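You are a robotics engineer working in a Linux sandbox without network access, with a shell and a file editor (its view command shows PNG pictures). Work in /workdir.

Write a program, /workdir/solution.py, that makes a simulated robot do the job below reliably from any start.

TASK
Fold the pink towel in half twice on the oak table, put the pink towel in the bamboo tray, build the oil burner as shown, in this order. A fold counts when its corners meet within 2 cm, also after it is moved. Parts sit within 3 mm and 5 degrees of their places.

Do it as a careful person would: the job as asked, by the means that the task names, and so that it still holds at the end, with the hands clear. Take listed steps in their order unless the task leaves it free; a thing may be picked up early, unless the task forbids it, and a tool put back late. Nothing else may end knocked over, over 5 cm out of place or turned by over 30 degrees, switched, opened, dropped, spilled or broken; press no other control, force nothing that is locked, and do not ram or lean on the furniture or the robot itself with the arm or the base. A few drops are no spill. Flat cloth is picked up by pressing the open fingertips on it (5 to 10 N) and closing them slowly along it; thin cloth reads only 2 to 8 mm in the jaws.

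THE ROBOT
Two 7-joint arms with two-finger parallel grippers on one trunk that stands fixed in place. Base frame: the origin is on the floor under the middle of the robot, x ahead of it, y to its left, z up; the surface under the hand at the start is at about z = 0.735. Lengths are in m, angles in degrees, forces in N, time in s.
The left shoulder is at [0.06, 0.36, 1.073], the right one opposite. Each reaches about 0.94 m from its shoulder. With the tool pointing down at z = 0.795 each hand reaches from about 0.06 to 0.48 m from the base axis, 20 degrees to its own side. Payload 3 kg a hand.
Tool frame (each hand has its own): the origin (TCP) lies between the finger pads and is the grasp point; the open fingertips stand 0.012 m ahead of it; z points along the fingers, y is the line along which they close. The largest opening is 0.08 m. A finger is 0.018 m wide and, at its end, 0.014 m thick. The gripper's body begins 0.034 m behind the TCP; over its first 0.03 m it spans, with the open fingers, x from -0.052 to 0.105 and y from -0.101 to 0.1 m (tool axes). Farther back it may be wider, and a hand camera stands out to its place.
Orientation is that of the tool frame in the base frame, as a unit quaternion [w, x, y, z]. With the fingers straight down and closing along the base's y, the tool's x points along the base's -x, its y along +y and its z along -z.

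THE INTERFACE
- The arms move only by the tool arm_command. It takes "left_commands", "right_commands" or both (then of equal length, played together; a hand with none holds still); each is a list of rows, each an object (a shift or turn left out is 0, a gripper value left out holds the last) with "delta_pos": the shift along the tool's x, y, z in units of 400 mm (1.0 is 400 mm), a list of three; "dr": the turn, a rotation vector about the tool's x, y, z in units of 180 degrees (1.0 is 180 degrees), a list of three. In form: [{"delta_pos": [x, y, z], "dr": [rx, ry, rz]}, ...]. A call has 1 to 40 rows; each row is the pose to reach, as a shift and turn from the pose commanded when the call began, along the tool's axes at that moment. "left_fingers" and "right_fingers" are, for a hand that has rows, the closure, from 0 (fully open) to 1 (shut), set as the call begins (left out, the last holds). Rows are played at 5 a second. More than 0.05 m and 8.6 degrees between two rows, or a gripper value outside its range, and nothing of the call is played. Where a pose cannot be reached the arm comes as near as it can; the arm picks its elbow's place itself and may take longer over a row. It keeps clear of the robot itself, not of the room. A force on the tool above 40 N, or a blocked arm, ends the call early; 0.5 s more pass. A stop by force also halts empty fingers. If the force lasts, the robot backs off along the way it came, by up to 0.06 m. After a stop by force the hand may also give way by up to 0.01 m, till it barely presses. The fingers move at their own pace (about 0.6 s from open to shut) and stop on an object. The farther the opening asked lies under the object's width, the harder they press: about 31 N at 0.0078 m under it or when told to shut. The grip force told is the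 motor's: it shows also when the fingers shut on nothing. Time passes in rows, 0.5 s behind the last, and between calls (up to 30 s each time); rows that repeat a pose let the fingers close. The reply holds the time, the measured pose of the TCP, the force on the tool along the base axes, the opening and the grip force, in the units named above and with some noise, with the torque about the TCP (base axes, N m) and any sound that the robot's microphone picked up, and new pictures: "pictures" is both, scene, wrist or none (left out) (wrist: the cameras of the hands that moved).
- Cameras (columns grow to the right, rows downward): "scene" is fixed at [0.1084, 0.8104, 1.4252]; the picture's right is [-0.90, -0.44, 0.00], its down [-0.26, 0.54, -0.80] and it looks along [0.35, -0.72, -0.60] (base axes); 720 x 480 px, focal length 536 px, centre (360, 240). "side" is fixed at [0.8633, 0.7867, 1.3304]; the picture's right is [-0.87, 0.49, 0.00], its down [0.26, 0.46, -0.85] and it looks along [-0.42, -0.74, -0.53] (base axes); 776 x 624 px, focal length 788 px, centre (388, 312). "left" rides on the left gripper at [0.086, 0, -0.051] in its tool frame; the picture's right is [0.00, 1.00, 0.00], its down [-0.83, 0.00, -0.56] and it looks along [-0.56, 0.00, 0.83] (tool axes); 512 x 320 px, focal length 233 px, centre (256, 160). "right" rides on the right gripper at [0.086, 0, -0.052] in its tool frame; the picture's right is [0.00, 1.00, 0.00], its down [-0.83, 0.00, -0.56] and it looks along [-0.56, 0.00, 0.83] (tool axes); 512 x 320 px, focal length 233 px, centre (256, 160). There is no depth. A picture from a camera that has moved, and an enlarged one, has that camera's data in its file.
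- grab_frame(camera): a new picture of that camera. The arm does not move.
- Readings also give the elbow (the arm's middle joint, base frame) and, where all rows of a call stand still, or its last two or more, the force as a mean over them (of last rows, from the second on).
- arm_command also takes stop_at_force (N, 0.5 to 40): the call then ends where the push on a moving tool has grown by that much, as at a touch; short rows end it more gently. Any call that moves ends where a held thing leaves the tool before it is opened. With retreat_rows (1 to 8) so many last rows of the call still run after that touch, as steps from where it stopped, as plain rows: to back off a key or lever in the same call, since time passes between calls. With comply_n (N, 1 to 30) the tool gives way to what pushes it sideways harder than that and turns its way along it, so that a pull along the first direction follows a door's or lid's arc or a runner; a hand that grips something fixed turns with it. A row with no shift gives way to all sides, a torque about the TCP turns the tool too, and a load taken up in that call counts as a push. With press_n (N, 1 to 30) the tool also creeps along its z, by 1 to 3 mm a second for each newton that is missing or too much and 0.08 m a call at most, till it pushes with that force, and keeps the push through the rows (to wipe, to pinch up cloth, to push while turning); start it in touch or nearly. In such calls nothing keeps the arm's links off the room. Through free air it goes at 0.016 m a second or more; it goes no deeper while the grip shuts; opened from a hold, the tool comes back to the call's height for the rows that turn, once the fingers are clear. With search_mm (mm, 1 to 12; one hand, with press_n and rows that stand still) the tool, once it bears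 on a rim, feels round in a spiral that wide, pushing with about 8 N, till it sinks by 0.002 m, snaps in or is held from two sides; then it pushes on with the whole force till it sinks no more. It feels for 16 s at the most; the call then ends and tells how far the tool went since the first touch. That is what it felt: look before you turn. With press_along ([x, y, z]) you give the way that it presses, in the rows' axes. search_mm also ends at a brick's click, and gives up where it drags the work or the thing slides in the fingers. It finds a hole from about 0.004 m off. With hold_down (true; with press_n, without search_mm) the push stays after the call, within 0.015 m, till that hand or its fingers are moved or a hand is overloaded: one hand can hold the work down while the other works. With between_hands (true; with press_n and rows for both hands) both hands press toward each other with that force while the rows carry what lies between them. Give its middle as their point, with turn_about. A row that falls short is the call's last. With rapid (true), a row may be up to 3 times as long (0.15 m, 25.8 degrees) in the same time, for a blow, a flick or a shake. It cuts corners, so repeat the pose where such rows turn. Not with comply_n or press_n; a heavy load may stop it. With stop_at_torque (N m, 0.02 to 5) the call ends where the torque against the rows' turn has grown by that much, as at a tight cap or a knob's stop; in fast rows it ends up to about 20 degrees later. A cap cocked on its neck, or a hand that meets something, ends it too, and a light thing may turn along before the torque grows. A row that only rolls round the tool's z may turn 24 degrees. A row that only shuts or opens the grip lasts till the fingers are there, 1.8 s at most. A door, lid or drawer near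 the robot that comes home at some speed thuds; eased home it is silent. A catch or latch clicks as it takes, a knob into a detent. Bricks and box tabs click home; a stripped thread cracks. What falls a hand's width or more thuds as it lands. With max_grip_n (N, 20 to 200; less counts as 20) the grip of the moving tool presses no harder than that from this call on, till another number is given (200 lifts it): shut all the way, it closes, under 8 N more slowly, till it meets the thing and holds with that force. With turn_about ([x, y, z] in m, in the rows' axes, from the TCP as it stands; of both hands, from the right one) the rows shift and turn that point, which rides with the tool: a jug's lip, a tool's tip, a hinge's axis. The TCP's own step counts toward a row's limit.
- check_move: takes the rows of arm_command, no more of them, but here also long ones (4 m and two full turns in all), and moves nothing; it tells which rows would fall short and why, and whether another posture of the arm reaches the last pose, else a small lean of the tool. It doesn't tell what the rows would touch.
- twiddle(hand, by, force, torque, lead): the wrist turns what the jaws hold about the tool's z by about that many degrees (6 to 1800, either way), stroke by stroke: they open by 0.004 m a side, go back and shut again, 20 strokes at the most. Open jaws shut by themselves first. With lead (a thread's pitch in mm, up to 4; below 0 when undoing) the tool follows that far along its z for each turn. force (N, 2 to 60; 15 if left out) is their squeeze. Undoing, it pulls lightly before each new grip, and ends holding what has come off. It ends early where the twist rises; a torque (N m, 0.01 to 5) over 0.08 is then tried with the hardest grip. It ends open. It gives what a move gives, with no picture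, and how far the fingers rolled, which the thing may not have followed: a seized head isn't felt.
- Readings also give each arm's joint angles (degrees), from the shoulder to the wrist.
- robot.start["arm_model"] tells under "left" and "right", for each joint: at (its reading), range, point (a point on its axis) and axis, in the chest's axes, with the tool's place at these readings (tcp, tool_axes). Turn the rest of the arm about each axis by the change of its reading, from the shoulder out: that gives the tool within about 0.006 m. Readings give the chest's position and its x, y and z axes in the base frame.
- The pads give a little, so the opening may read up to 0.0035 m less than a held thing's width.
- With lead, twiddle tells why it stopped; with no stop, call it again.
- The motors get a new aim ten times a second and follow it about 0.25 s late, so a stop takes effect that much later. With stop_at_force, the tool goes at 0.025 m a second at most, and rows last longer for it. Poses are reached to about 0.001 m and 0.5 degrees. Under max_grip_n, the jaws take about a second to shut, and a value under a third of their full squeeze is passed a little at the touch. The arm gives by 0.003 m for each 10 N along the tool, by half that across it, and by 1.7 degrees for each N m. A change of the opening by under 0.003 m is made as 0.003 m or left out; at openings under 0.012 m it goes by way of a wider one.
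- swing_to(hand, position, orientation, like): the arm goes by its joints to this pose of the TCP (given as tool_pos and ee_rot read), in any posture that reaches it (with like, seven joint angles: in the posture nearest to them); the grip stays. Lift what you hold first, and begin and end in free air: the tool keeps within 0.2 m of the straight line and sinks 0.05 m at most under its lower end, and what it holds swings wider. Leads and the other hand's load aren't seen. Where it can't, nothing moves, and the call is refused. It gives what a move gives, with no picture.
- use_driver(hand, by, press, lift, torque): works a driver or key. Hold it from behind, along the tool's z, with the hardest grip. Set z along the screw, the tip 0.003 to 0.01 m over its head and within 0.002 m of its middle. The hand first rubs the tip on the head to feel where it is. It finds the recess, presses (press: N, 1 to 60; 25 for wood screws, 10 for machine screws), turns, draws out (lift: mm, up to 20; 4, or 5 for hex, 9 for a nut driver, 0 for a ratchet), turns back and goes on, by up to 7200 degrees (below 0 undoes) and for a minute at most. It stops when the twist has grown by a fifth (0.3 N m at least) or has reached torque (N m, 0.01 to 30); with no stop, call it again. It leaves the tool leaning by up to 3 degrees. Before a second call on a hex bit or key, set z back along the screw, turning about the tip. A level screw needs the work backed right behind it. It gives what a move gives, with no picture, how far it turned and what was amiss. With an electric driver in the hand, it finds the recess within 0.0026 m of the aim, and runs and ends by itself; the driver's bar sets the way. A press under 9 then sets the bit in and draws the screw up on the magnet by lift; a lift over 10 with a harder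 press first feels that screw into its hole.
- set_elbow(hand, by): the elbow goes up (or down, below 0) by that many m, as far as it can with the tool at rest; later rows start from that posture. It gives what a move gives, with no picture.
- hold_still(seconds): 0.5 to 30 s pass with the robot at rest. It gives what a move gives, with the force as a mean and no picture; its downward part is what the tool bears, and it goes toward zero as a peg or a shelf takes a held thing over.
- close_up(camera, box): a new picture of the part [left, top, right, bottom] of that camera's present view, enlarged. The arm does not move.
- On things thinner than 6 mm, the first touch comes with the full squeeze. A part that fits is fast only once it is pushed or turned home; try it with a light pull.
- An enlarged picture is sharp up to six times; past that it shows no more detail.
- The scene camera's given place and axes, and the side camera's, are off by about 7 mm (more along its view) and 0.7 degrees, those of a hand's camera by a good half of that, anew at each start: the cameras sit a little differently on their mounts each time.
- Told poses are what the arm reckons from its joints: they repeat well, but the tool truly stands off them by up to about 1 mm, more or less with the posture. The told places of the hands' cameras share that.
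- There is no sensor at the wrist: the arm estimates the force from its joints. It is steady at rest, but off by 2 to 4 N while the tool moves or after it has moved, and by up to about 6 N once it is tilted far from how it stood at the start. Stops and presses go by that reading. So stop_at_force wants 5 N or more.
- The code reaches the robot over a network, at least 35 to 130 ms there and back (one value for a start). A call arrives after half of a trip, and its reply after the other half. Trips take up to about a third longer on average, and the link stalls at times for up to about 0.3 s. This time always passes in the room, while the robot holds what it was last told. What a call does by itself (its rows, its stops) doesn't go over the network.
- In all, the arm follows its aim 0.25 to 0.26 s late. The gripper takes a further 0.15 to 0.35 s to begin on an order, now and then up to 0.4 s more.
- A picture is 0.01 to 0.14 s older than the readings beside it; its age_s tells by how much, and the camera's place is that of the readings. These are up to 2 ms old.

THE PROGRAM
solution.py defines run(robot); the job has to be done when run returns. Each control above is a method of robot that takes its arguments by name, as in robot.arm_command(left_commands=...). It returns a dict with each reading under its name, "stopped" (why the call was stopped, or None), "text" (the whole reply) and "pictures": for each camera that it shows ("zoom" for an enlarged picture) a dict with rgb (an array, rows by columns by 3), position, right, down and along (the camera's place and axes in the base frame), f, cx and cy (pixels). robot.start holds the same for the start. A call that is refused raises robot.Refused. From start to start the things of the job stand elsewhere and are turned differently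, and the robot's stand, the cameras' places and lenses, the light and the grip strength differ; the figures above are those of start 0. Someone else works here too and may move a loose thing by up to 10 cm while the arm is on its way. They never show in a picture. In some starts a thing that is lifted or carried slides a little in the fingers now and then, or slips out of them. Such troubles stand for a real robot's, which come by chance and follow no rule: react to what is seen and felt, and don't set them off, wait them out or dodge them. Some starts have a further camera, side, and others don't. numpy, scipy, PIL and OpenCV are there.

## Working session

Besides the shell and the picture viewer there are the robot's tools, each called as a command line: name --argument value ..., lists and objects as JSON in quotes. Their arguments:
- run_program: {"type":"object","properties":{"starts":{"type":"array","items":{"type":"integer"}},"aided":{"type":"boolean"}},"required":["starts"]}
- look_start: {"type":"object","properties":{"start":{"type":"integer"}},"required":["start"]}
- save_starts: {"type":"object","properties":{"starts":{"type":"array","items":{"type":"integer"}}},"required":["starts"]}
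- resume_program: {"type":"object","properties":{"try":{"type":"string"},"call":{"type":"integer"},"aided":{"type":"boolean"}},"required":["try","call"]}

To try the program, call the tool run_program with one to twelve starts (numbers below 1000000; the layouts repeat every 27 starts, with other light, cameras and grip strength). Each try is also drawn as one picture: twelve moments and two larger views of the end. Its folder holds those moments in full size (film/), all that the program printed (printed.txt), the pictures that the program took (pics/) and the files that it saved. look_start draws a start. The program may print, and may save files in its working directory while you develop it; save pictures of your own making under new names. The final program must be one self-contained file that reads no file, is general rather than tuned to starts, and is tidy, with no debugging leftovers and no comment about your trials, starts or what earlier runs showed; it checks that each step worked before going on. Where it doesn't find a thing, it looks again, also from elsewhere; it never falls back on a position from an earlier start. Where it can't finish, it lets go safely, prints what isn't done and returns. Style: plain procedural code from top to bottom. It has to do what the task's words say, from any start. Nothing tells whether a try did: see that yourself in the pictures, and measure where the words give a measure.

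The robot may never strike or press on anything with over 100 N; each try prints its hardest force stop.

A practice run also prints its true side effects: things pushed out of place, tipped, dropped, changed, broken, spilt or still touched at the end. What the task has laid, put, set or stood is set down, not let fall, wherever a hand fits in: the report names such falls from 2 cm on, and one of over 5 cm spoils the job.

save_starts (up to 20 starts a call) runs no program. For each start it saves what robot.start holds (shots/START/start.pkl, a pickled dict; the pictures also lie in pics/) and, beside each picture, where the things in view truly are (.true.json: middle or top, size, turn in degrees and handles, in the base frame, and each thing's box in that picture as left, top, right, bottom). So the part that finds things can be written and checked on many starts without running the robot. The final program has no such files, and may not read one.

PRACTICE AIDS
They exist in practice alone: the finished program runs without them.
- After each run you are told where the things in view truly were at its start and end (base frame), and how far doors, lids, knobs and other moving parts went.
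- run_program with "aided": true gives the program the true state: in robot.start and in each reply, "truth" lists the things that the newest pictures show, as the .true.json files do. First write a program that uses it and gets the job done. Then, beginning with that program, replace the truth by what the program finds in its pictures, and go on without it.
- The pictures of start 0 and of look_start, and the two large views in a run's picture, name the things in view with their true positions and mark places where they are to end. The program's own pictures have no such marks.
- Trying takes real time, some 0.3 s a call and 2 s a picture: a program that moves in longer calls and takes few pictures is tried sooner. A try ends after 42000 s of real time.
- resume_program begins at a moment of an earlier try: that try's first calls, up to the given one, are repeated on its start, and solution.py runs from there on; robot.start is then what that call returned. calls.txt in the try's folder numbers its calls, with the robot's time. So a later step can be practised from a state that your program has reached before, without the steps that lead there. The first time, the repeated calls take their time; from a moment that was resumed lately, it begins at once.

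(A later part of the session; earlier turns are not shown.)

run_program --starts '[212,213,214,215,216,217,218,219,220,221,222,223]'

```text
start 212: the program ran to its end; ended at 441 s after 251 calls; force stops 2, the hardest at 49 N; side effects: none; picture: runs/088_start212/film.png
truly, at the start (base frame, m): pink towel middle [0.637, -0.158, 0.754], its own corners [[0.641, -0.088, 0.738], [0.514, -0.176, 0.738], [0.719, -0.267, 0.738], [0.728, -0.052, 0.739]], 34% lying open; oak table top [0.685, -0.09, 0.735], turned -90.0 degrees; bamboo tray top [0.545, -0.435, 0.74], turned -90.0 degrees; burner base middle [0.613, 0.245, 0.746], turned -90.0 degrees; unlit tealight middle [0.679, 0.423, 0.743], turned -164.0 degrees; burner chimney middle [0.512, 0.271, 0.773], turned -139.0 degrees; oil dish middle [0.424, 0.43, 0.745], turned 97.0 degrees; geranium oil bottle middle [0.5, 0.006, 0.765], turned -63.0 degrees; geranium oil bottle middle [0.566, 0.066, 0.765], turned -29.0 degrees; burner parts tray middle [0.535, 0.255, 0.739], turned -90.0 degrees; bamboo tray middle [0.545, -0.435, 0.745], turned -90.0 degrees; oil burner leaflet middle [0.886, -0.03, 0.868], turned -82.0 degrees
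truly, at the end (base frame, m): pink towel middle [0.552, -0.433, 0.752], its own corners [[0.648, -0.501, 0.753], [0.651, -0.503, 0.746], [0.639, -0.503, 0.744], [0.64, -0.505, 0.766]], 25% lying open; oak table top [0.685, -0.09, 0.735], turned -90.0 degrees; bamboo tray top [0.545, -0.435, 0.74], turned -90.0 degrees; burner base middle [0.613, 0.245, 0.746], turned -90.0 degrees; unlit tealight middle [0.613, 0.246, 0.755], turned 36.0 degrees; burner chimney middle [0.613, 0.245, 0.781], turned -139.0 degrees; oil dish middle [0.613, 0.245, 0.818], turned 46.0 degrees; geranium oil bottle middle [0.613, 0.305, 0.777], turned -99.0 degrees; geranium oil bottle middle [0.613, 0.186, 0.777], turned -69.0 degrees; till cash key middle [0.259, 0.637, 1.074], slid to -0.0 (shut 0.0, open 0.002); bamboo tray middle [0.545, -0.435, 0.745], turned -90.0 degrees; face scrub tube middle [0.614, -0.862, 1.125], turned -179.0 degrees; burner parts tray middle [0.535, 0.255, 0.739], turned -90.0 degrees; day cream jar middle [0.399, -0.872, 1.077], turned -179.0 degrees; face scrub tube middle [0.697, -0.86, 1.125], turned -179.0 degrees
truly, parts that move: till cash key slides from 0 (shut) to 2 (open) mm: -0 at the start, -0 to -0 on the way, -0 at the end; till cash drawer slides from 0 (shut) to 300 (open) mm: 0 at the start, 0 to 0 on the way, 0 at the end

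start 213: the program ran to its end; ended at 574 s after 289 calls; force stops 1, the hardest at 40 N; side effects: none; picture: runs/088_start213/film.png
truly, at the start (base frame, m): pink towel middle [0.572, -0.109, 0.755], its own corners [[0.552, -0.04, 0.738], [0.464, -0.167, 0.738], [0.681, -0.201, 0.757], [0.612, 0.022, 0.738]], 32% lying open; oak table top [0.585, -0.09, 0.735], turned -90.0 degrees; bamboo tray top [0.445, -0.435, 0.74], turned -90.0 degrees; burner base middle [0.513, 0.245, 0.746], turned -90.0 degrees; unlit tealight middle [0.421, 0.331, 0.747], turned -151.0 degrees; burner chimney middle [0.265, 0.31, 0.769], turned 115.0 degrees; oil dish middle [0.368, 0.424, 0.745], turned 72.0 degrees; geranium oil bottle middle [0.267, 0.239, 0.765], turned -2.0 degrees; geranium oil bottle middle [0.568, 0.113, 0.765], turned 105.0 degrees; burner parts tray middle [0.435, 0.255, 0.739], turned -90.0 degrees; oil burner leaflet middle [0.751, -0.039, 0.868], turned -83.0 degrees; bamboo tray middle [0.445, -0.435, 0.745], turned -90.0 degrees
truly, at the end (base frame, m): pink towel middle [0.465, -0.429, 0.756], its own corners [[0.539, -0.51, 0.766], [0.533, -0.509, 0.743], [0.542, -0.512, 0.747], [0.552, -0.511, 0.747]], 24% lying open; oak table top [0.585, -0.09, 0.735], turned -90.0 degrees; bamboo tray top [0.445, -0.435, 0.74], turned -90.0 degrees; burner base middle [0.513, 0.245, 0.746], turned -90.0 degrees; unlit tealight middle [0.514, 0.244, 0.755], turned -90.0 degrees; burner chimney middle [0.513, 0.245, 0.781], turned 85.0 degrees; oil dish middle [0.513, 0.246, 0.818], turned -38.0 degrees; geranium oil bottle middle [0.513, 0.304, 0.777], turned -22.0 degrees; geranium oil bottle middle [0.513, 0.185, 0.777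], turned 175.0 degrees; bamboo tray middle [0.445, -0.435, 0.745], turned -90.0 degrees; till cash key middle [0.159, 0.637, 1.074], slid to -0.0 (shut 0.0, open 0.002); burner parts tray middle [0.435, 0.255, 0.739], turned -90.0 degrees
truly, parts that move: till cash key slides from 0 (shut) to 2 (open) mm: -0 at the start, -0 to -0 on the way, -0 at the end

start 214: the program ran to its end; ended at 1840 s after 896 calls; force stops 3, the hardest at 55 N; side effects: none; picture: runs/088_start214/film.png
truly, at the start (base frame, m): pink towel middle [0.54, -0.001, 0.756], its own corners [[0.539, 0.067, 0.738], [0.424, -0.034, 0.738], [0.636, -0.111, 0.748], [0.597, 0.115, 0.738]], 31% lying open; oak table top [0.585, 0.01, 0.735], turned -90.0 degrees; bamboo tray top [0.445, -0.335, 0.74], turned -90.0 degrees; burner base middle [0.616, 0.346, 0.746], turned -103.0 degrees; unlit tealight middle [0.454, 0.192, 0.743], turned -19.0 degrees; burner chimney middle [0.537, 0.41, 0.773], turned -92.0 degrees; oil dish middle [0.455, 0.403, 0.749], turned -103.0 degrees; geranium oil bottle middle [0.334, 0.381, 0.765], turned 162.0 degrees; geranium oil bottle middle [0.352, 0.451, 0.765], turned 169.0 degrees; burner parts tray middle [0.543, 0.374, 0.739], turned -103.0 degrees; oil burner leaflet middle [0.732, -0.106, 0.868], turned -84.0 degrees; bamboo tray middle [0.445, -0.335, 0.745], turned -90.0 degrees
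truly, at the end (base frame, m): pink towel middle [0.452, -0.328, 0.752], its own corners [[0.526, -0.41, 0.743], [0.529, -0.415, 0.767], [0.543, -0.415, 0.753], [0.53, -0.414, 0.749]], 26% lying open; oak table top [0.585, 0.01, 0.735], turned -90.0 degrees; bamboo tray top [0.445, -0.339, 0.74], turned -89.0 degrees; burner base middle [0.613, 0.345, 0.746], turned -104.0 degrees; unlit tealight middle [0.614, 0.344, 0.755], turned 132.0 degrees; burner chimney middle [0.614, 0.345, 0.781], turned -93.0 degrees; oil dish middle [0.614, 0.346, 0.818], turned -94.0 degrees; geranium oil bottle middle [0.599, 0.287, 0.777], turned 112.0 degrees; geranium oil bottle middle [0.628, 0.403, 0.777], turned -157.0 degrees; burner parts tray middle [0.543, 0.374, 0.739], turned -103.0 degrees; bamboo tray middle [0.445, -0.339, 0.745], turned -89.0 degrees; rose toner bottle middle [0.535, -0.765, 0.832], turned 142.0 degrees; rose toner bottle middle [0.458, -0.763, 0.832], turned 167.0 degrees; rose toner bottle middle [0.606, -0.767, 0.832], turned 168.0 degrees; rose toner bottle middle [0.679, -0.763, 0.832], turned -171.0 degrees; hand cream tube middle [0.359, -0.757, 0.812], turned -178.0 degrees
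truly, parts that move: till cash key slides from 0 (shut) to 2 (open) mm: -0 at the start, -0 to -0 on the way, -0 at the end

start 215: the program ran to its end; ended at 610 s after 295 calls; force stops 0; side effects: none; picture: runs/088_start215/film.png
truly, at the start (base frame, m): pink towel middle [0.666, -0.044, 0.754], its own corners [[0.618, 0.014, 0.738], [0.585, -0.14, 0.738], [0.792, -0.077, 0.765], [0.642, 0.087, 0.738]], 33% lying open; oak table top [0.735, -0.04, 0.735], turned -90.0 degrees; bamboo tray top [0.595, -0.385, 0.74], turned -90.0 degrees; burner base middle [0.754, 0.241, 0.746], turned -100.0 degrees; unlit tealight middle [0.452, 0.311, 0.743], turned 170.0 degrees; burner chimney middle [0.667, 0.322, 0.773], turned -100.0 degrees; oil dish middle [0.597, 0.142, 0.746], turned -5.0 degrees; geranium oil bottle middle [0.565, 0.512, 0.765], turned 85.0 degrees; geranium oil bottle middle [0.587, 0.317, 0.769], turned -54.0 degrees; burner parts tray middle [0.679, 0.264, 0.739], turned -100.0 degrees; till cash key middle [0.309, 0.687, 1.074], slid to -0.0 (shut 0.0, open 0.002)
truly, at the end (base frame, m): pink towel middle [0.603, -0.38, 0.751], its own corners [[0.681, -0.458, 0.762], [0.689, -0.457, 0.743], [0.694, -0.451, 0.749], [0.698, -0.456, 0.756]], 26% lying open; oak table top [0.735, -0.04, 0.735], turned -90.0 degrees; bamboo tray top [0.595, -0.385, 0.74], turned -90.0 degrees; burner base middle [0.756, 0.242, 0.746], turned -104.0 degrees; unlit tealight middle [0.755, 0.243, 0.755], turned -154.0 degrees; burner chimney middle [0.756, 0.242, 0.781], turned -103.0 degrees; oil dish middle [0.757, 0.242, 0.818], turned -159.0 degrees; geranium oil bottle middle [0.741, 0.185, 0.777], turned 45.0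 degrees; geranium oil bottle middle [0.77, 0.301, 0.777], turned -98.0 degrees; till cash key middle [0.309, 0.687, 1.074], slid to -0.0 (shut 0.0, open 0.002); day cream jar middle [0.449, -0.823, 1.077], turned -179.0 degrees; bamboo tray middle [0.595, -0.385, 0.745], turned -90.0 degrees; day cream jar middle [0.357, -0.825, 1.077], turned -61.0 degrees; face scrub tube middle [0.576, -0.873, 1.125], turned 178.0 degrees; burner parts tray middle [0.68, 0.264, 0.739], turned -100.0 degrees
truly, parts that move: till cash key slides from 0 (shut) to 2 (open) mm: -0 at the start, -0 to -0 on the way, -0 at the end; till cash drawer slides from 0 (shut) to 300 (open) mm: 0 at the start, 0 to 0 on the way, 0 at the end

start 216: the program ran to its end; ended at 371 s after 186 calls; force stops 2, the hardest at 45 N; side effects: none; picture: runs/088_start216/film.png
truly, at the start (base frame, m): pink towel middle [0.484, -0.147, 0.753], its own corners [[0.47, -0.075, 0.738], [0.367, -0.191, 0.738], [0.59, -0.236, 0.739], [0.556, -0.022, 0.741]], 35% lying open; oak table top [0.585, -0.09, 0.735], turned -90.0 degrees; bamboo tray top [0.445, -0.435, 0.74], turned -90.0 degrees; burner base middle [0.614, 0.238, 0.746], turned -92.0 degrees; unlit tealight middle [0.39, 0.401, 0.743], turned -6.0 degrees; burner chimney middle [0.358, -0.028, 0.769], turned 52.0 degrees; oil dish middle [0.312, 0.264, 0.745], turned 124.0 degrees; geranium oil bottle middle [0.543, 0.287, 0.769], turned 17.0 degrees; geranium oil bottle middle [0.442, 0.479, 0.765], turned 49.0 degrees; burner parts tray middle [0.536, 0.251, 0.739], turned -92.0 degrees; oil burner leaflet middle [0.792, -0.172, 0.868], turned -92.0 degrees; bamboo tray middle [0.445, -0.435, 0.745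], turned -90.0 degrees
truly, at the end (base frame, m): pink towel middle [0.458, -0.432, 0.753], its own corners [[0.552, -0.501, 0.753], [0.548, -0.503, 0.748], [0.547, -0.505, 0.743], [0.546, -0.51, 0.76]], 26% lying open; oak table top [0.585, -0.09, 0.735], turned -90.0 degrees; bamboo tray top [0.445, -0.435, 0.74], turned -90.0 degrees; burner base middle [0.614, 0.238, 0.746], turned -92.0 degrees; unlit tealight middle [0.39, 0.401, 0.743], turned -6.0 degrees; burner chimney middle [0.448, 0.274, 0.773], turned 52.0 degrees; oil dish middle [0.312, 0.264, 0.745], turned 124.0 degrees; geranium oil bottle middle [0.543, 0.287, 0.769], turned 17.0 degrees; geranium oil bottle middle [0.442, 0.479, 0.765], turned 49.0 degrees; bamboo tray middle [0.445, -0.435, 0.745], turned -90.0 degrees; face scrub tube middle [0.597, -0.86, 1.125], turned -179.0 degrees; burner parts tray middle [0.536, 0.251, 0.739], turned -92.0 degrees; face scrub tube middle [0.676, -0.86, 1.125], turned 179.0 degrees
truly, parts that move: foot soak pump slides from 0 (shut) to 13 (open) mm: -0 at the start, -0 to -0 on the way, -0 at the end
Not done: building the oil burner. Reason: not all parts of the oil burner were found

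start 217: the program ran to its end; ended at 968 s after 502 calls; force stops 0; side effects: none; picture: runs/088_start217/film.png
truly, at the start (base frame, m): pink towel middle [0.536, 0.005, 0.754], its own corners [[0.547, 0.069, 0.738], [0.411, -0.007, 0.738], [0.62, -0.118, 0.739], [0.653, 0.107, 0.739]], 34% lying open; oak table top [0.585, 0.01, 0.735], turned -90.0 degrees; bamboo tray top [0.445, -0.335, 0.74], turned -90.0 degrees; burner base middle [0.513, 0.345, 0.746], turned -90.0 degrees; unlit tealight middle [0.644, 0.399, 0.743], turned 32.0 degrees; burner chimney middle [0.366, 0.42, 0.773], turned 128.0 degrees; oil dish middle [0.405, 0.155, 0.745], turned 31.0 degrees; geranium oil bottle middle [0.413, 0.292, 0.769], turned 34.0 degrees; geranium oil bottle middle [0.333, 0.206, 0.765], turned -178.0 degrees; burner parts tray middle [0.435, 0.355, 0.739], turned -90.0 degrees; oil burner leaflet middle [0.785, 0.062, 0.868], turned -81.0 degrees; bamboo tray middle [0.445, -0.335, 0.745], turned -90.0 degrees; till cash key middle [0.159, 0.737, 1.074], slid to -0.0 (shut 0.0, open 0.002)
truly, at the end (base frame, m): pink towel middle [0.458, -0.324, 0.751], its own corners [[0.535, -0.408, 0.763], [0.541, -0.403, 0.743], [0.544, -0.404, 0.751], [0.547, -0.408, 0.759]], 26% lying open; oak table top [0.585, 0.01, 0.735], turned -90.0 degrees; bamboo tray top [0.445, -0.335, 0.74], turned -90.0 degrees; burner base middle [0.513, 0.345, 0.746], turned -90.0 degrees; unlit tealight middle [0.513, 0.345, 0.755], turned 52.0 degrees; burner chimney middle [0.513, 0.346, 0.781], turned 126.0 degrees; oil dish middle [0.513, 0.345, 0.818], turned 40.0 degrees; geranium oil bottle middle [0.513, 0.286, 0.777], turned 4.0 degrees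; geranium oil bottle middle [0.513, 0.405, 0.777], turned -178.0 degrees; face scrub tube middle [0.514, -0.762, 1.125], turned -179.0 degrees; face scrub tube middle [0.597, -0.76, 1.125], turned -179.0 degrees; face scrub tube middle [0.676, -0.76, 1.125], turned 179.0 degrees; face scrub tube middle [0.512, -0.821, 1.125], turned -178.0 degrees; face scrub tube middle [0.596, -0.822, 1.125], turned 178.0 degrees; face scrub tube middle [0.426, -0.823, 1.125], turned 178.0 degrees; day cream jar middle [0.299, -0.772, 1.077], turned -179.0 degrees
truly, parts that move: till cash key slides from 0 (shut) to 2 (open) mm: -0 at the start, -0 to -0 on the way, -0 at the end

start 218: the program ran to its end; ended at 1793 s after 914 calls; force stops 8, the hardest at 56 N; side effects: none; picture: runs/088_start218/film.png
truly, at the start (base frame, m): pink towel middle [0.55, -0.075, 0.754], its own corners [[0.551, -0.006, 0.738], [0.428, -0.101, 0.738], [0.634, -0.185, 0.74], [0.641, 0.035, 0.741]], 34% lying open; oak table top [0.685, -0.09, 0.735], turned -90.0 degrees; bamboo tray top [0.545, -0.435, 0.74], turned -90.0 degrees; burner base middle [0.613, 0.245, 0.746], turned -90.0 degrees; unlit tealight middle [0.49, 0.094, 0.743], turned -142.0 degrees; burner chimney middle [0.748, 0.223, 0.769], turned -14.0 degrees; oil dish middle [0.482, 0.295, 0.749], turned 95.0 degrees; geranium oil bottle middle [0.432, 0.41, 0.765], turned -139.0 degrees; geranium oil bottle middle [0.462, 0.034, 0.765], turned 160.0 degrees; burner parts tray middle [0.535, 0.255, 0.739], turned -90.0 degrees; oil burner leaflet middle [0.824, -0.043, 0.868], turned -93.0 degrees; bamboo tray middle [0.545, -0.435, 0.745], turned -90.0 degrees
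truly, at the end (base frame, m): pink towel middle [0.565, -0.429, 0.752], its own corners [[0.652, -0.518, 0.749], [0.647, -0.514, 0.745], [0.635, -0.515, 0.743], [0.634, -0.519, 0.762]], 27% lying open; oak table top [0.685, -0.09, 0.735], turned -90.0 degrees; bamboo tray top [0.55, -0.444, 0.74], turned -88.0 degrees; burner base middle [0.612, 0.245, 0.746], turned -90.0 degrees; unlit tealight middle [0.612, 0.245, 0.755], turned 58.0 degrees; burner chimney middle [0.613, 0.244, 0.781], turned -13.0 degrees; oil dish middle [0.613, 0.244, 0.818], turned -145.0 degrees; geranium oil bottle middle [0.612, 0.305, 0.777], turned 142.0 degrees; geranium oil bottle middle [0.613, 0.185, 0.777], turned 127.0 degrees; bamboo tray middle [0.55, -0.444, 0.745], turned -88.0 degrees; burner parts tray middle [0.535, 0.255, 0.739], turned -90.0 degrees

start 219: the program ran to its end; ended at 987 s after 518 calls; force stops 1, the hardest at 40 N; side effects: none; picture: runs/088_start219/film.png
truly, at the start (base frame, m): pink towel middle [0.664, -0.053, 0.754], its own corners [[0.632, 0.008, 0.738], [0.572, -0.136, 0.738], [0.796, -0.106, 0.739], [0.701, 0.097, 0.739]], 34% lying open; oak table top [0.785, -0.04, 0.735], turned -90.0 degrees; bamboo tray top [0.645, -0.385, 0.74], turned -90.0 degrees; burner base middle [0.774, 0.249, 0.746], turned -126.0 degrees; unlit tealight middle [0.62, 0.436, 0.743], turned 129.0 degrees; burner chimney middle [0.631, 0.248, 0.773], turned -55.0 degrees; oil dish middle [0.561, 0.133, 0.746], turned 68.0 degrees; geranium oil bottle middle [0.709, 0.485, 0.765], turned -51.0 degrees; geranium oil bottle middle [0.524, 0.521, 0.765], turned -18.0 degrees; burner parts tray middle [0.708, 0.247, 0.739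], turned -99.0 degrees; bamboo tray middle [0.645, -0.385, 0.745], turned -90.0 degrees
truly, at the end (base frame, m): pink towel middle [0.661, -0.375, 0.753], its own corners [[0.737, -0.455, 0.76], [0.739, -0.453, 0.743], [0.752, -0.453, 0.749], [0.757, -0.456, 0.756]], 27% lying open; oak table top [0.785, -0.04, 0.735], turned -90.0 degrees; bamboo tray top [0.645, -0.385, 0.74], turned -90.0 degrees; burner base middle [0.774, 0.249, 0.746], turned -126.0 degrees; unlit tealight middle [0.774, 0.249, 0.755], turned 90.0 degrees; burner chimney middle [0.775, 0.249, 0.781], turned -54.0 degrees; oil dish middle [0.774, 0.249, 0.818], turned -73.0 degrees; geranium oil bottle middle [0.809, 0.298, 0.777], turned 19.0 degrees; geranium oil bottle middle [0.739, 0.2, 0.777], turned -140.0 degrees; day cream jar middle [0.407, -0.824, 1.077], turned -61.0 degrees; bamboo tray middle [0.645, -0.385, 0.745], turned -90.0 degrees; face scrub tube middle [0.714, -0.812, 1.125], turned -179.0 degrees; day cream jar middle [0.314, -0.826, 1.077], turned 180.0 degrees; face scrub tube middle [0.626, -0.873, 1.125], turned 178.0 degrees; face scrub tube middle [0.797, -0.81, 1.125], turned -179.0 degrees
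truly, parts that move: till cash drawer slides from 0 (shut) to 300 (open) mm: 0 at the start, 0 to 0 on the way, 0 at the end

start 220: the program ran to its end; ended at 701 s after 355 calls; force stops 0; side effects: none; picture: runs/088_start220/film.png
truly, at the start (base frame, m): pink towel middle [0.657, -0.123, 0.755], its own corners [[0.631, -0.052, 0.738], [0.549, -0.187, 0.738], [0.779, -0.203, 0.738], [0.672, -0.001, 0.738]], 33% lying open; oak table top [0.785, -0.09, 0.735], turned -90.0 degrees; bamboo tray top [0.645, -0.435, 0.74], turned -90.0 degrees; burner base middle [0.746, 0.174, 0.746], turned -109.0 degrees; unlit tealight middle [0.474, 0.316, 0.743], turned 81.0 degrees; burner chimney middle [0.673, 0.268, 0.773], turned -109.0 degrees; oil dish middle [0.705, 0.341, 0.746], turned 90.0 degrees; geranium oil bottle middle [0.476, 0.393, 0.765], turned 169.0 degrees; geranium oil bottle middle [0.472, 0.01, 0.765], turned 13.0 degrees; burner parts tray middle [0.676, 0.209, 0.739], turned -109.0 degrees; bamboo tray middle [0.645, -0.435, 0.745], turned -90.0 degrees; oil burner leaflet middle [0.984, -0.098, 0.868], turned -86.0 degrees
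truly, at the end (base frame, m): pink towel middle [0.658, -0.428, 0.752], its own corners [[0.756, -0.504, 0.749], [0.744, -0.503, 0.748], [0.739, -0.5, 0.743], [0.746, -0.509, 0.761]], 26% lying open; oak table top [0.785, -0.09, 0.735], turned -90.0 degrees; bamboo tray top [0.645, -0.435, 0.74], turned -90.0 degrees; burner base middle [0.745, 0.173, 0.746], turned -109.0 degrees; unlit tealight middle [0.745, 0.174, 0.755], turned 92.0 degrees; burner chimney middle [0.745, 0.174, 0.781], turned -109.0 degrees; oil dish middle [0.745, 0.174, 0.818], turned -61.0 degrees; geranium oil bottle middle [0.725, 0.117, 0.777], turned 119.0 degrees; geranium oil bottle middle [0.765, 0.23, 0.777], turned -37.0 degrees; bamboo tray middle [0.645, -0.435, 0.745], turned -90.0 degrees; till cash drawer middle [0.24, 0.685, 0.956], slid to 0.0 (shut 0.0, open 0.3); day cream jar middle [0.499, -0.872, 1.077], turned -179.0 degrees; day cream jar middle [0.407, -0.874, 1.077], turned -61.0 degrees; face scrub tube middle [0.714, -0.862, 1.125], turned -179.0 degrees
truly, parts that move: till cash drawer slides from 0 (shut) to 300 (open) mm: 0 at the start, 0 to 0 on the way, 0 at the end

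start 221: the program ran to its end; ended at 517 s after 280 calls; force stops 2, the hardest at 54 N; side effects: none; picture: runs/088_start221/film.png
truly, at the start (base frame, m): pink towel middle [0.576, -0.082, 0.755], its own corners [[0.574, -0.012, 0.738], [0.458, -0.119, 0.738], [0.675, -0.184, 0.74], [0.64, 0.034, 0.738]], 32% lying open; oak table top [0.685, -0.09, 0.735], turned -90.0 degrees; bamboo tray top [0.545, -0.435, 0.74], turned -90.0 degrees; burner base middle [0.663, 0.135, 0.746], turned -102.0 degrees; unlit tealight middle [0.378, 0.168, 0.743], turned -67.0 degrees; burner chimney middle [0.425, 0.45, 0.769], turned -5.0 degrees; oil dish middle [0.643, 0.396, 0.745], turned 69.0 degrees; geranium oil bottle middle [0.588, 0.144, 0.769], turned 2.0 degrees; geranium oil bottle middle [0.46, 0.333, 0.765], turned -103.0 degrees; bamboo tray middle [0.545, -0.435, 0.745], turned -90.0 degrees; burner parts tray middle [0.589, 0.16, 0.739], turned -102.0 degrees
truly, at the end (base frame, m): pink towel middle [0.553, -0.429, 0.752], its own corners [[0.621, -0.51, 0.767], [0.64, -0.508, 0.743], [0.639, -0.509, 0.749], [0.635, -0.513, 0.761]], 26% lying open; oak table top [0.685, -0.09, 0.735], turned -90.0 degrees; bamboo tray top [0.545, -0.435, 0.74], turned -90.0 degrees; burner base middle [0.664, 0.135, 0.746], turned -102.0 degrees; unlit tealight middle [0.663, 0.135, 0.755], turned -57.0 degrees; burner chimney middle [0.664, 0.135, 0.781], turned 16.0 degrees; oil dish middle [0.665, 0.135, 0.818], turned 32.0 degrees; geranium oil bottle middle [0.676, 0.193, 0.777], turned -41.0 degrees; geranium oil bottle middle [0.651, 0.076, 0.777], turned -138.0 degrees; bamboo tray middle [0.545, -0.435, 0.745], turned -90.0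 degrees; face scrub tube middle [0.614, -0.862, 1.125], turned -179.0 degrees; day cream jar middle [0.399, -0.873, 1.077], turned -179.0 degrees; face scrub tube middle [0.697, -0.86, 1.125], turned -179.0 degrees
truly, parts that move: till cash drawer slides from 0 (shut) to 300 (open) mm: 0 at the start, 0 to 0 on the way, 0 at the end

start 222: the program ran to its end; ended at 523 s after 297 calls; force stops 1, the hardest at 40 N; side effects: none; picture: runs/088_start222/film.png
truly, at the start (base frame, m): pink towel middle [0.595, -0.125, 0.754], its own corners [[0.572, -0.054, 0.738], [0.486, -0.184, 0.738], [0.714, -0.206, 0.738], [0.634, 0.004, 0.738]], 33% lying open; oak table top [0.685, -0.09, 0.735], turned -90.0 degrees; bamboo tray top [0.545, -0.435, 0.74], turned -90.0 degrees; burner base middle [0.668, 0.208, 0.746], turned -69.0 degrees; unlit tealight middle [0.445, 0.474, 0.743], turned -9.0 degrees; burner chimney middle [0.56, 0.435, 0.769], turned 165.0 degrees; oil dish middle [0.372, 0.291, 0.745], turned -23.0 degrees; geranium oil bottle middle [0.581, 0.1, 0.769], turned 156.0 degrees; geranium oil bottle middle [0.388, 0.116, 0.765], turned 4.0 degrees; burner parts tray middle [0.592, 0.189, 0.739], turned -69.0 degrees; oil burner leaflet middle [0.893, -0.097, 0.868], turned -97.0 degrees; bamboo tray middle [0.545, -0.435, 0.745], turned -90.0 degrees
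truly, at the end (base frame, m): pink towel middle [0.559, -0.424, 0.751], its own corners [[0.635, -0.509, 0.761], [0.641, -0.504, 0.743], [0.649, -0.507, 0.75], [0.649, -0.508, 0.756]], 26% lying open; oak table top [0.685, -0.09, 0.735], turned -90.0 degrees; bamboo tray top [0.545, -0.435, 0.74], turned -90.0 degrees; burner base middle [0.668, 0.208, 0.746], turned -69.0 degrees; unlit tealight middle [0.668, 0.208, 0.755], turned -19.0 degrees; burner chimney middle [0.668, 0.208, 0.781], turned 165.0 degrees; oil dish middle [0.669, 0.208, 0.818], turned 67.0 degrees; geranium oil bottle middle [0.69, 0.152, 0.777], turned 147.0 degrees; geranium oil bottle middle [0.647, 0.263, 0.777], turned -7.0 degrees; till cash key middle [0.259, 0.637, 1.074], slid to -0.0 (shut 0.0, open 0.002); bamboo tray middle [0.545, -0.435, 0.745], turned -90.0 degrees
truly, parts that move: till cash key slides from 0 (shut) to 2 (open) mm: -0 at the start, -0 to -0 on the way, -0 at the end

start 223: the program ran to its end; ended at 585 s after 307 calls; force stops 0; side effects: none; picture: runs/088_start223/film.png
truly, at the start (base frame, m): pink towel middle [0.561, -0.03, 0.755], its own corners [[0.569, 0.04, 0.738], [0.432, -0.037, 0.738], [0.628, -0.151, 0.741], [0.672, 0.077, 0.739]], 34% lying open; oak table top [0.585, 0.01, 0.735], turned -90.0 degrees; bamboo tray top [0.445, -0.335, 0.74], turned -90.0 degrees; burner base middle [0.513, 0.345, 0.746], turned -90.0 degrees; unlit tealight middle [0.448, 0.543, 0.743], turned -36.0 degrees; burner chimney middle [0.33, 0.068, 0.769], turned -31.0 degrees; oil dish middle [0.329, 0.402, 0.749], turned -25.0 degrees; geranium oil bottle middle [0.341, 0.538, 0.765], turned -137.0 degrees; geranium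 oil bottle middle [0.261, 0.362, 0.765], turned -3.0 degrees; burner parts tray middle [0.435, 0.355, 0.739], turned -90.0 degrees; oil burner leaflet middle [0.778, 0.142, 0.868], turned -87.0 degrees
truly, at the end (base frame, m): pink towel middle [0.457, -0.322, 0.751], its own corners [[0.528, -0.407, 0.762], [0.534, -0.407, 0.743], [0.541, -0.405, 0.747], [0.544, -0.409, 0.756]], 26% lying open; oak table top [0.585, 0.01, 0.735], turned -90.0 degrees; bamboo tray top [0.445, -0.335, 0.74], turned -90.0 degrees; burner base middle [0.513, 0.345, 0.746], turned -90.0 degrees; unlit tealight middle [0.514, 0.345, 0.755], turned -6.0 degrees; burner chimney middle [0.513, 0.345, 0.781], turned -31.0 degrees; oil dish middle [0.513, 0.346, 0.818], turned -25.0 degrees; geranium oil bottle middle [0.514, 0.405, 0.777], turned -107.0 degrees; geranium oil bottle middle [0.513, 0.285, 0.777], turned -43.0 degrees; burner parts tray middle [0.435, 0.355, 0.739], turned -90.0 degrees; bamboo tray middle [0.445, -0.335, 0.745], turned -90.0 degrees
```

```bash
cd /workdir && ls runs/088_start216 runs/088_start216/pics | head -120; cat runs/088_start216/printed.txt; tail -30 runs/088_start216/calls.txt | cut -c1-200
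```

```text
runs/088_start216:
calls.txt
film
film.png
pics
printed.txt
solution.py

runs/088_start216/pics:
000_left.json
000_left.png
000_right.json
000_right.png
000_scene.json
000_scene.png
000_side.json
000_side.png
002_left.json
002_left.png
003_right.json
003_right.png
005_left.json
005_left.png
006_right.json
006_right.png
009_left.json
009_left.png
010_right.json
010_right.png
014_left.json
014_left.png
016_left.json
016_left.png
019_left.json
019_left.png
021_left.json
021_left.png
025_right.json
025_right.png
027_right.json
027_right.png
031_left.json
031_left.png
035_left.json
035_left.png
047_right.json
047_right.png
051_left.json
051_left.png
061_right.json
061_right.png
085_right.json
085_right.png
089_left.json
089_left.png
104_right.json
104_right.png
124_left.json
124_left.png
125_right.json
125_right.png
138_right.json
138_right.png
142_right.json
142_right.png
156_right.json
156_right.png
163_right.json
163_right.png
166_right.json
166_right.png
169_right.json
169_right.png
173_right.json
173_right.png
190_right.json
190_right.png
193_right.json
193_right.png
196_left.json
196_left.png
198_left.json
198_left.png
200_left.json
200_left.png
202_left.json
202_left.png
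206_left.json
206_left.png
209_left.json
209_left.png
211_left.json
211_left.png
213_left.json
213_left.png
Not done: building the oil burner. Reason: not all parts of the oil burner were found
157 295.1 s arm_command
158 300.2 s arm_command
159 300.3 s grab_frame
160 305.2 s arm_command
161 305.3 s grab_frame
162 308.7 s arm_command
163 312.3 s arm_command
164 312.4 s grab_frame
165 314.0 s arm_command
166 314.0 s grab_frame
167 316.6 s arm_command
168 316.7 s grab_frame
169 318.3 s arm_command
170 318.4 s grab_frame
171 336.5 s arm_command
172 337.4 s set_elbow
173 337.4 s grab_frame
174 338.3 s set_elbow
175 340.1 s arm_command
176 340.2 s grab_frame
177 342.6 s arm_command
178 342.7 s grab_frame
179 344.7 s arm_command
180 344.8 s grab_frame
181 364.0 s arm_command
182 365.2 s arm_command
183 366.0 s arm_command
184 367.2 s arm_command
185 369.6 s arm_command
186 370.6 s arm_command
```

View /workdir/runs/088_start216/film.png

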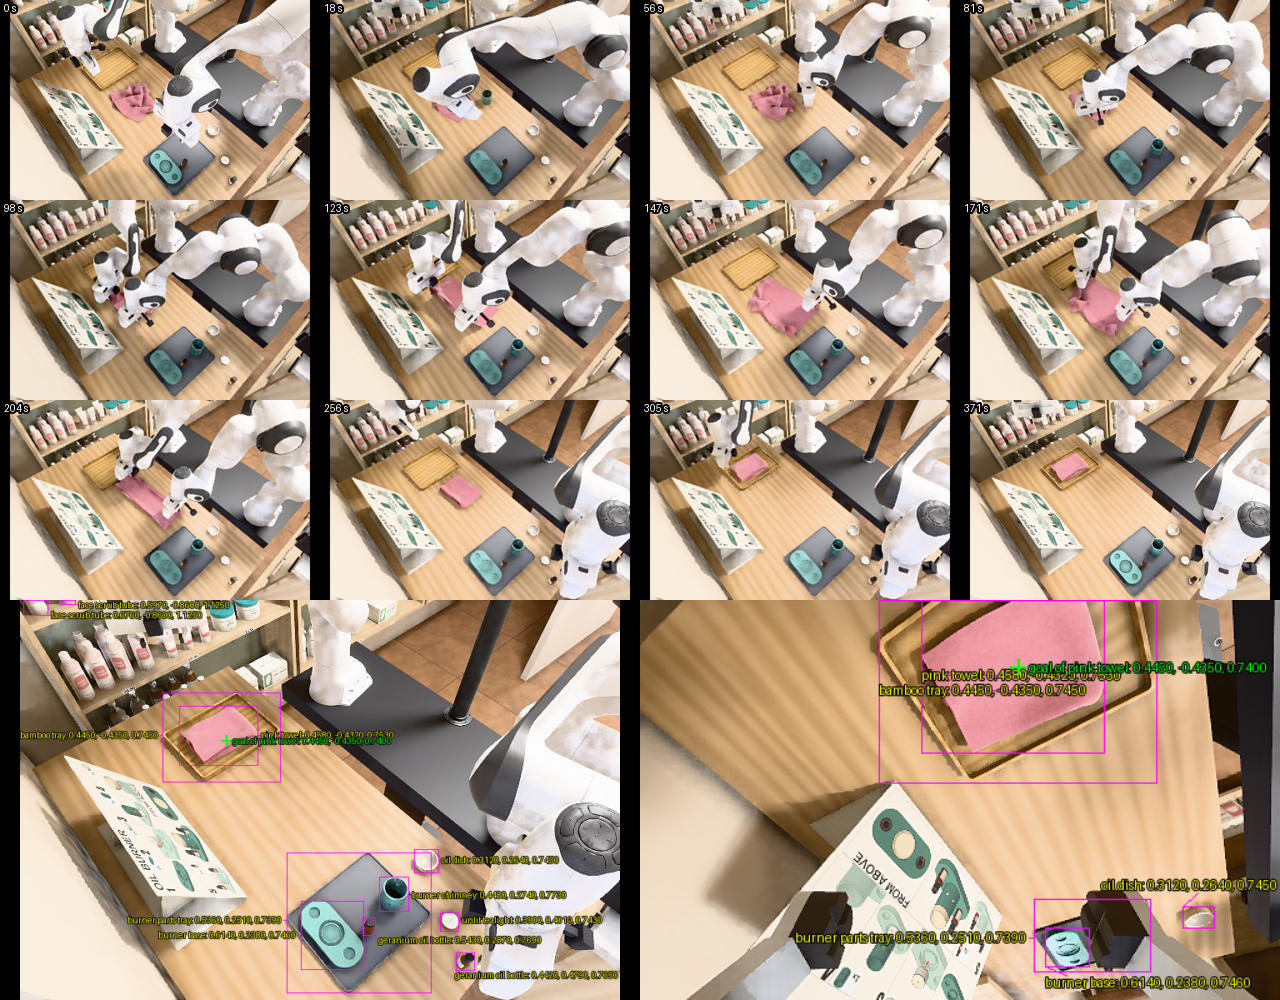

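```bash
cd /workdir && wc -l src/*.py && cat src/a_head.py src/e_survey.py
```

```text
   41 src/a_head.py
  322 src/b_motion.py
  164 src/c_see.py
  265 src/d_fit.py
  175 src/e_survey.py
  318 src/f_parts.py
  554 src/g_towel.py
   27 src/h_main.py
 1866 total
"""Fold a towel twice, lay it in the bamboo tray, then build the oil burner."""
import cv2
import numpy as np
from scipy import ndimage, optimize, spatial
from scipy.spatial.transform import Rotation

HANDS = ('left', 'right')
SIDE = {'left': 1, 'right': -1}
OTHER = {'left': 'right', 'right': 'left'}
TABLE = 0.735
UP = np.array([0.0, 0.0, 1.0])
ORIGIN = np.zeros(3)
CAMERA = np.array([0.086, 0.0, -0.0515])
CELL = 0.002
TEAL = (-1.3, 2, 0)

# The towel's sides, and how far from its corners it is pinched.
LONG, SHORT, INSET = 0.394, 0.292, 0.02

# The time (s) after which the towel is not taken up anew.
PATIENCE = 2900

# Radius and height of each part, the radius where it is gripped, how far under its top the grasp point lies,
# and the mix of red, green and blue in which it is brighter than its surroundings.
PARTS = {
    'tealight': dict(radius=0.019, height=0.016, held=0.019, depth=-0.002, colour=(0, 0, 1)),
    'chimney': dict(radius=0.029, height=0.068, held=0.029, depth=0.010, colour=TEAL),
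    'dish': dict(radius=0.029, height=0.021, held=0.029, depth=0.002, colour=(0, 0, 1)),
    'bottle': dict(radius=0.0125, height=0.061, held=0.010, depth=0.004),
}

ORDER = ('tealight', 'chimney', 'dish', 'bottle', 'bottle')

state = {}
world = {}


class Trouble(Exception):
    """A step that cannot be finished."""


# ---------------------------------------------------------------- looking

def placed(hand, picture, tool):
    return dict(mounted(picture, tool, state[hand + ' mount']), gap=gap(hand))


def snap(hand, name=''):
    """A picture from a hand's camera; the darkest of several if they are over-exposed."""
    pictures = []
    while len(pictures) < 8 and all(washed_out(picture) > 0.28 for picture in pictures):
        pictures.append(call('grab_frame', camera=hand)['pictures'][hand])
    view = placed(hand, min(pictures, key=washed_out), pose(hand))
    keep(name, hand, view)  # DEV
    return view


def make_way(hand):
    if not gripping([hand]):
        park(hand)


def look_at(hand, target, distance, name='', yaws=(0, -30, 30, -60, 60, -90, 90), pitches=(21, 30, 10, 40, 0, -10, -20), opening=None):
    """Take a picture from above, with the target clear of the fingers."""
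    make_way(OTHER[hand])
    points, stands = obstacles(), []
    for yaw in yaws:
        for pitch in pitches:
            R = down(yaw, pitch)
            p = target - R @ (distance * unit([-0.365, 0, 0.931]) + CAMERA)
            stands.append((strain(hand, p, R) + max(0, 0.02 - clearance(p, R, 0.08, points)), len(stands), p, R))
    travel({hand: min(stands)[2:]}, 0.9, opening and {hand: opening}, rest=1)
    return snap(hand, name)


def survey():
    """Calibrate the hands' cameras and find the table, the leaflet and the bamboo tray."""
    shots = [(hand, state['now']['pictures'][hand], pose(hand)) for hand in HANDS]
    for enough, stands in ((0.6, ((0.62, 0.3, 30), (0.52, 0.25, 5), (0.42, 0.33, 30))),
                           (0.4, ((0.48, 0.42, 35), (0.55, 0.18, 20), (0.68, 0.22, 0)))):
        for x, y, pitch in stands:
            travel({hand: (np.array([x, y * SIDE[hand], 1.12]), down(0, pitch)) for hand in HANDS}, 1.05, rest=2)
            shots += [(hand, call('grab_frame', camera=hand)['pictures'][hand], pose(hand)) for hand in HANDS]
        for hand in HANDS:
            state[hand + ' mount'] = np.median([fit_mount(picture, gap(hand))[0] for by, picture, _ in shots if by == hand], 0)
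        views = [placed(*shot) for shot in shots]
        for (hand, _, _), view in zip(shots, views): keep('survey', hand, view)  # DEV
        world.clear()
        edge, _, table = find_shape(views, (1, 0, 0), TABLE, table_edges)
        world.update(front=edge[0], middle=edge[1])
        foot, yaw, leaflet = find_shape(views, (-0.7, 0, 1), TABLE, leaflet_edge, np.arange(-24, 25, 1.5), 0.18)
        world['leaflet'] = foot, yaw
        centre, yaw, bamboo = find_shape(views, (0.3, 0.4, 0.3), TABLE + 0.02, bamboo_edges, np.arange(-9, 10, 3))
        world['bamboo'] = centre, yaw
        note_survey(table, leaflet, bamboo)  # DEV
        if table > 0.4 and leaflet > enough and bamboo > 0.3:
            return
    raise Trouble('the table, the leaflet or the bamboo tray was not found')


def find_bamboo():
    """Look at the bamboo tray once more and note its place."""
    view = look_at('right', world['bamboo'][0], 0.36, 'bamboo', opening=0.08)
    centre, yaw, score = find_shape([view], (0.3, 0.4, 0.3), TABLE + 0.02, bamboo_edges, world['bamboo'][1] + np.arange(-9, 10, 3))
    note_bamboo(centre, yaw, score)  # DEV
    if score > 0.3:
        world['bamboo'] = centre, yaw


def level_at(p):
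    """The height of what a loose part stands on."""
    return TABLE + 0.004 * (inside(p, *world['tray'], 0.27, 0.22) > 0)


def colour_map(views, kind):
    """How much of a bottle's amber, or of the chimney's teal, is seen above each place on the table."""
    maps = []
    for view in views:
        r, g, b = cv2.split(cv2.GaussianBlur(view['rgb'].astype(np.float32), (0, 0), 0.6))
        tint = np.clip((np.minimum(6 * (r - 1.45 * g), 12 * (g - 1.1 * b)) if kind == 'bottle' else 8 * (g - 1.1 * r)) / (r + 20), 0, 1)
        tint *= on_table(locate(view, pixel_grid(view), TABLE), -0.008) & ~ndimage.binary_dilation(towel_mask(view), iterations=4)
        tint[hidden_mask(view)] = np.nan
        maps += [ndimage.maximum_filter(ndimage.gaussian_filter(sample(tint, project(view, table_map(z))), 1.5, truncate=2), 5)
                 for z in (0.745, 0.758, 0.772)]
    return seen_mean(np.array(maps))


def fallen_part(views, kind, guess, foot):
    """The fit of a lying part near a guess, if the nearest pictures agree on it more than on one that stands on this foot."""
    views, fits = sorted(views, key=lambda view: apart(view['position'], guess))[:3], []
    for middle, yaw, _ in (fit_lying(view, kind, guess, 0.03, np.arange(0, 360, 12)) for view in views[:2]):
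        for back, turn in ((0, 0), (0, 180), (0.017, 180)):
            each = [fit_lying(view, kind, middle - back * heading(yaw), 0.004, [yaw + turn]) for view in views]
            fits.append((np.mean([fit[2] for fit in each]), max(each, key=lambda fit: fit[2])))
    lying, fit = max(fits, key=lambda fit: fit[0])
    standing = np.mean([fit_part(view, kind, foot, 0.004)[1] for view in views])
    return (at(fit[0], level_at(fit[0])), *fit[1:]) if lying > max(0.38, standing) else None


def guesses(views, kind):
    """Places where a part of this kind may be, each with a weight and with whether it may lie on its side there."""
    shape, grid = PARTS[kind], table_map(TABLE)
    maps, found = [], []
    if kind == 'bottle':
        maps.append((colour_map(views, kind), 5, True))
    else:
        rim = circle(ORIGIN, shape['radius'])
        maps.append((match(from_above(views, shape['colour'], TABLE + 0.002 + shape['height']), lambda yaw: rim)[0], 5, False))
    if kind == 'chimney':
        teal = colour_map(views, kind) * (inside(grid, *world['base'], 0.17, 0.08) < 0)
        maps.append((0.42 * ndimage.gaussian_filter(teal, 6), 1, True))
    for hints, count, may_lie in maps:
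        hints[~on_table(grid) | (inside(grid, *world['bamboo'], 0.284, 0.23) > -0.015)] = 0
        for _ in range(count):
            cell = np.unravel_index(np.argmax(hints), hints.shape)
            found.append((at(grid[cell], level_at(grid[cell])), np.sqrt(max(hints[cell], 0)), may_lie))
            hints[np.linalg.norm(grid - grid[cell], axis=2) < 0.03] = 0
    return found


def likeliest_part(views, kind, taken):
    """The likeliest part of a kind, away from those taken: its place, its yaw if it lies on its side, and its score."""
    best = ORIGIN, None, 0
    for guess, weight, may_lie in guesses(views, kind):
        fits = [(foot, None, score) for foot, score in (fit_part(view, kind, guess, 0.012) for view in views)]
        foot, _, score = max(fits, key=lambda fit: fit[2])
        fallen = may_lie and 0.8 * weight > max(0.27, best[2]) and score < 0.7 and fallen_part(views, kind, guess, foot)
        if fallen:
            fits, weight = [fallen], max(weight, 0.75)
        for foot, lies, score in fits:
            if score * weight > best[2] and all(apart(foot, part['foot']) > extent(part) + 0.01 for part in taken):
                best = foot, lies, score * weight
    return best


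def move_base(centre, yaw):
    """Note a new place of the base; the parts that are built in go with it."""
    before, was = world.get('base', (centre, yaw))
    turn = (yaw - was + 90) % 180 - 90
    for part in world['parts']:
        if part['built']:
            part['foot'] = centre + Rotation.from_euler('z', turn, degrees=True).apply(part['foot'] - before)
    world['base'] = centre, was + turn


def find_parts():
    """Find the parts tray, the base and all the parts that are not yet built in."""
    built = [part for part in world.get('parts', []) if part['built']]
    missing = sorted(ORDER[len(built):], key=lambda kind: -PARTS[kind]['radius'])
    park('right')
    views = []
    for stands in (((0.2, 0.42), (0.32, 0.42), (0.32, 0.15), (0.2, 0.15)), ((0.1, 0.0), (0.38, 0.0), (0.38, 0.3), (0.1, 0.3))):
        world['parts'] = list(built)
        for depth, across in stands:
            y = world['middle'] + across
            x = np.clip(world['front'] + depth, 0.42, min(0.66, 0.62 + 0.7 * y))
            travel({'left': (np.array([x, y, 1.04]), down(0, 30))}, 1.04, {'left': 0.08}, rest=2)
            views.append(snap('left', 'parts'))
        *world['tray'], tray = find_shape(views, (-1, 0, 0.5), TABLE + 0.009, tray_edges, np.arange(-90, 90, 2))
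        centre, yaw, base = find_shape(views, TEAL, TABLE + 0.018, lambda yaw: base_edges(ORIGIN, yaw), np.arange(-90, 90, 3))
        move_base(centre, yaw)
        scores = [tray, base]
        for kind in missing:
            foot, lies, score = likeliest_part(views, kind, world['parts'])
            if score <= 0.3 and len(views) > 4 and kind == ORDER[len(built)]:
                # A part that was let go over its seat stands higher than the others.
                foot, score = max((fit_part(view, kind, seat_for(kind), 0.012) for view in views), key=lambda fit: fit[1])
                lies = None
            world['parts'].append(dict(kind=kind, foot=foot, lies=lies, built=False))
            scores.append(score)
        note_parts(scores)  # DEV
        if min(scores) > 0.3:
            return
    raise Trouble('not all parts of the oil burner were found')
```

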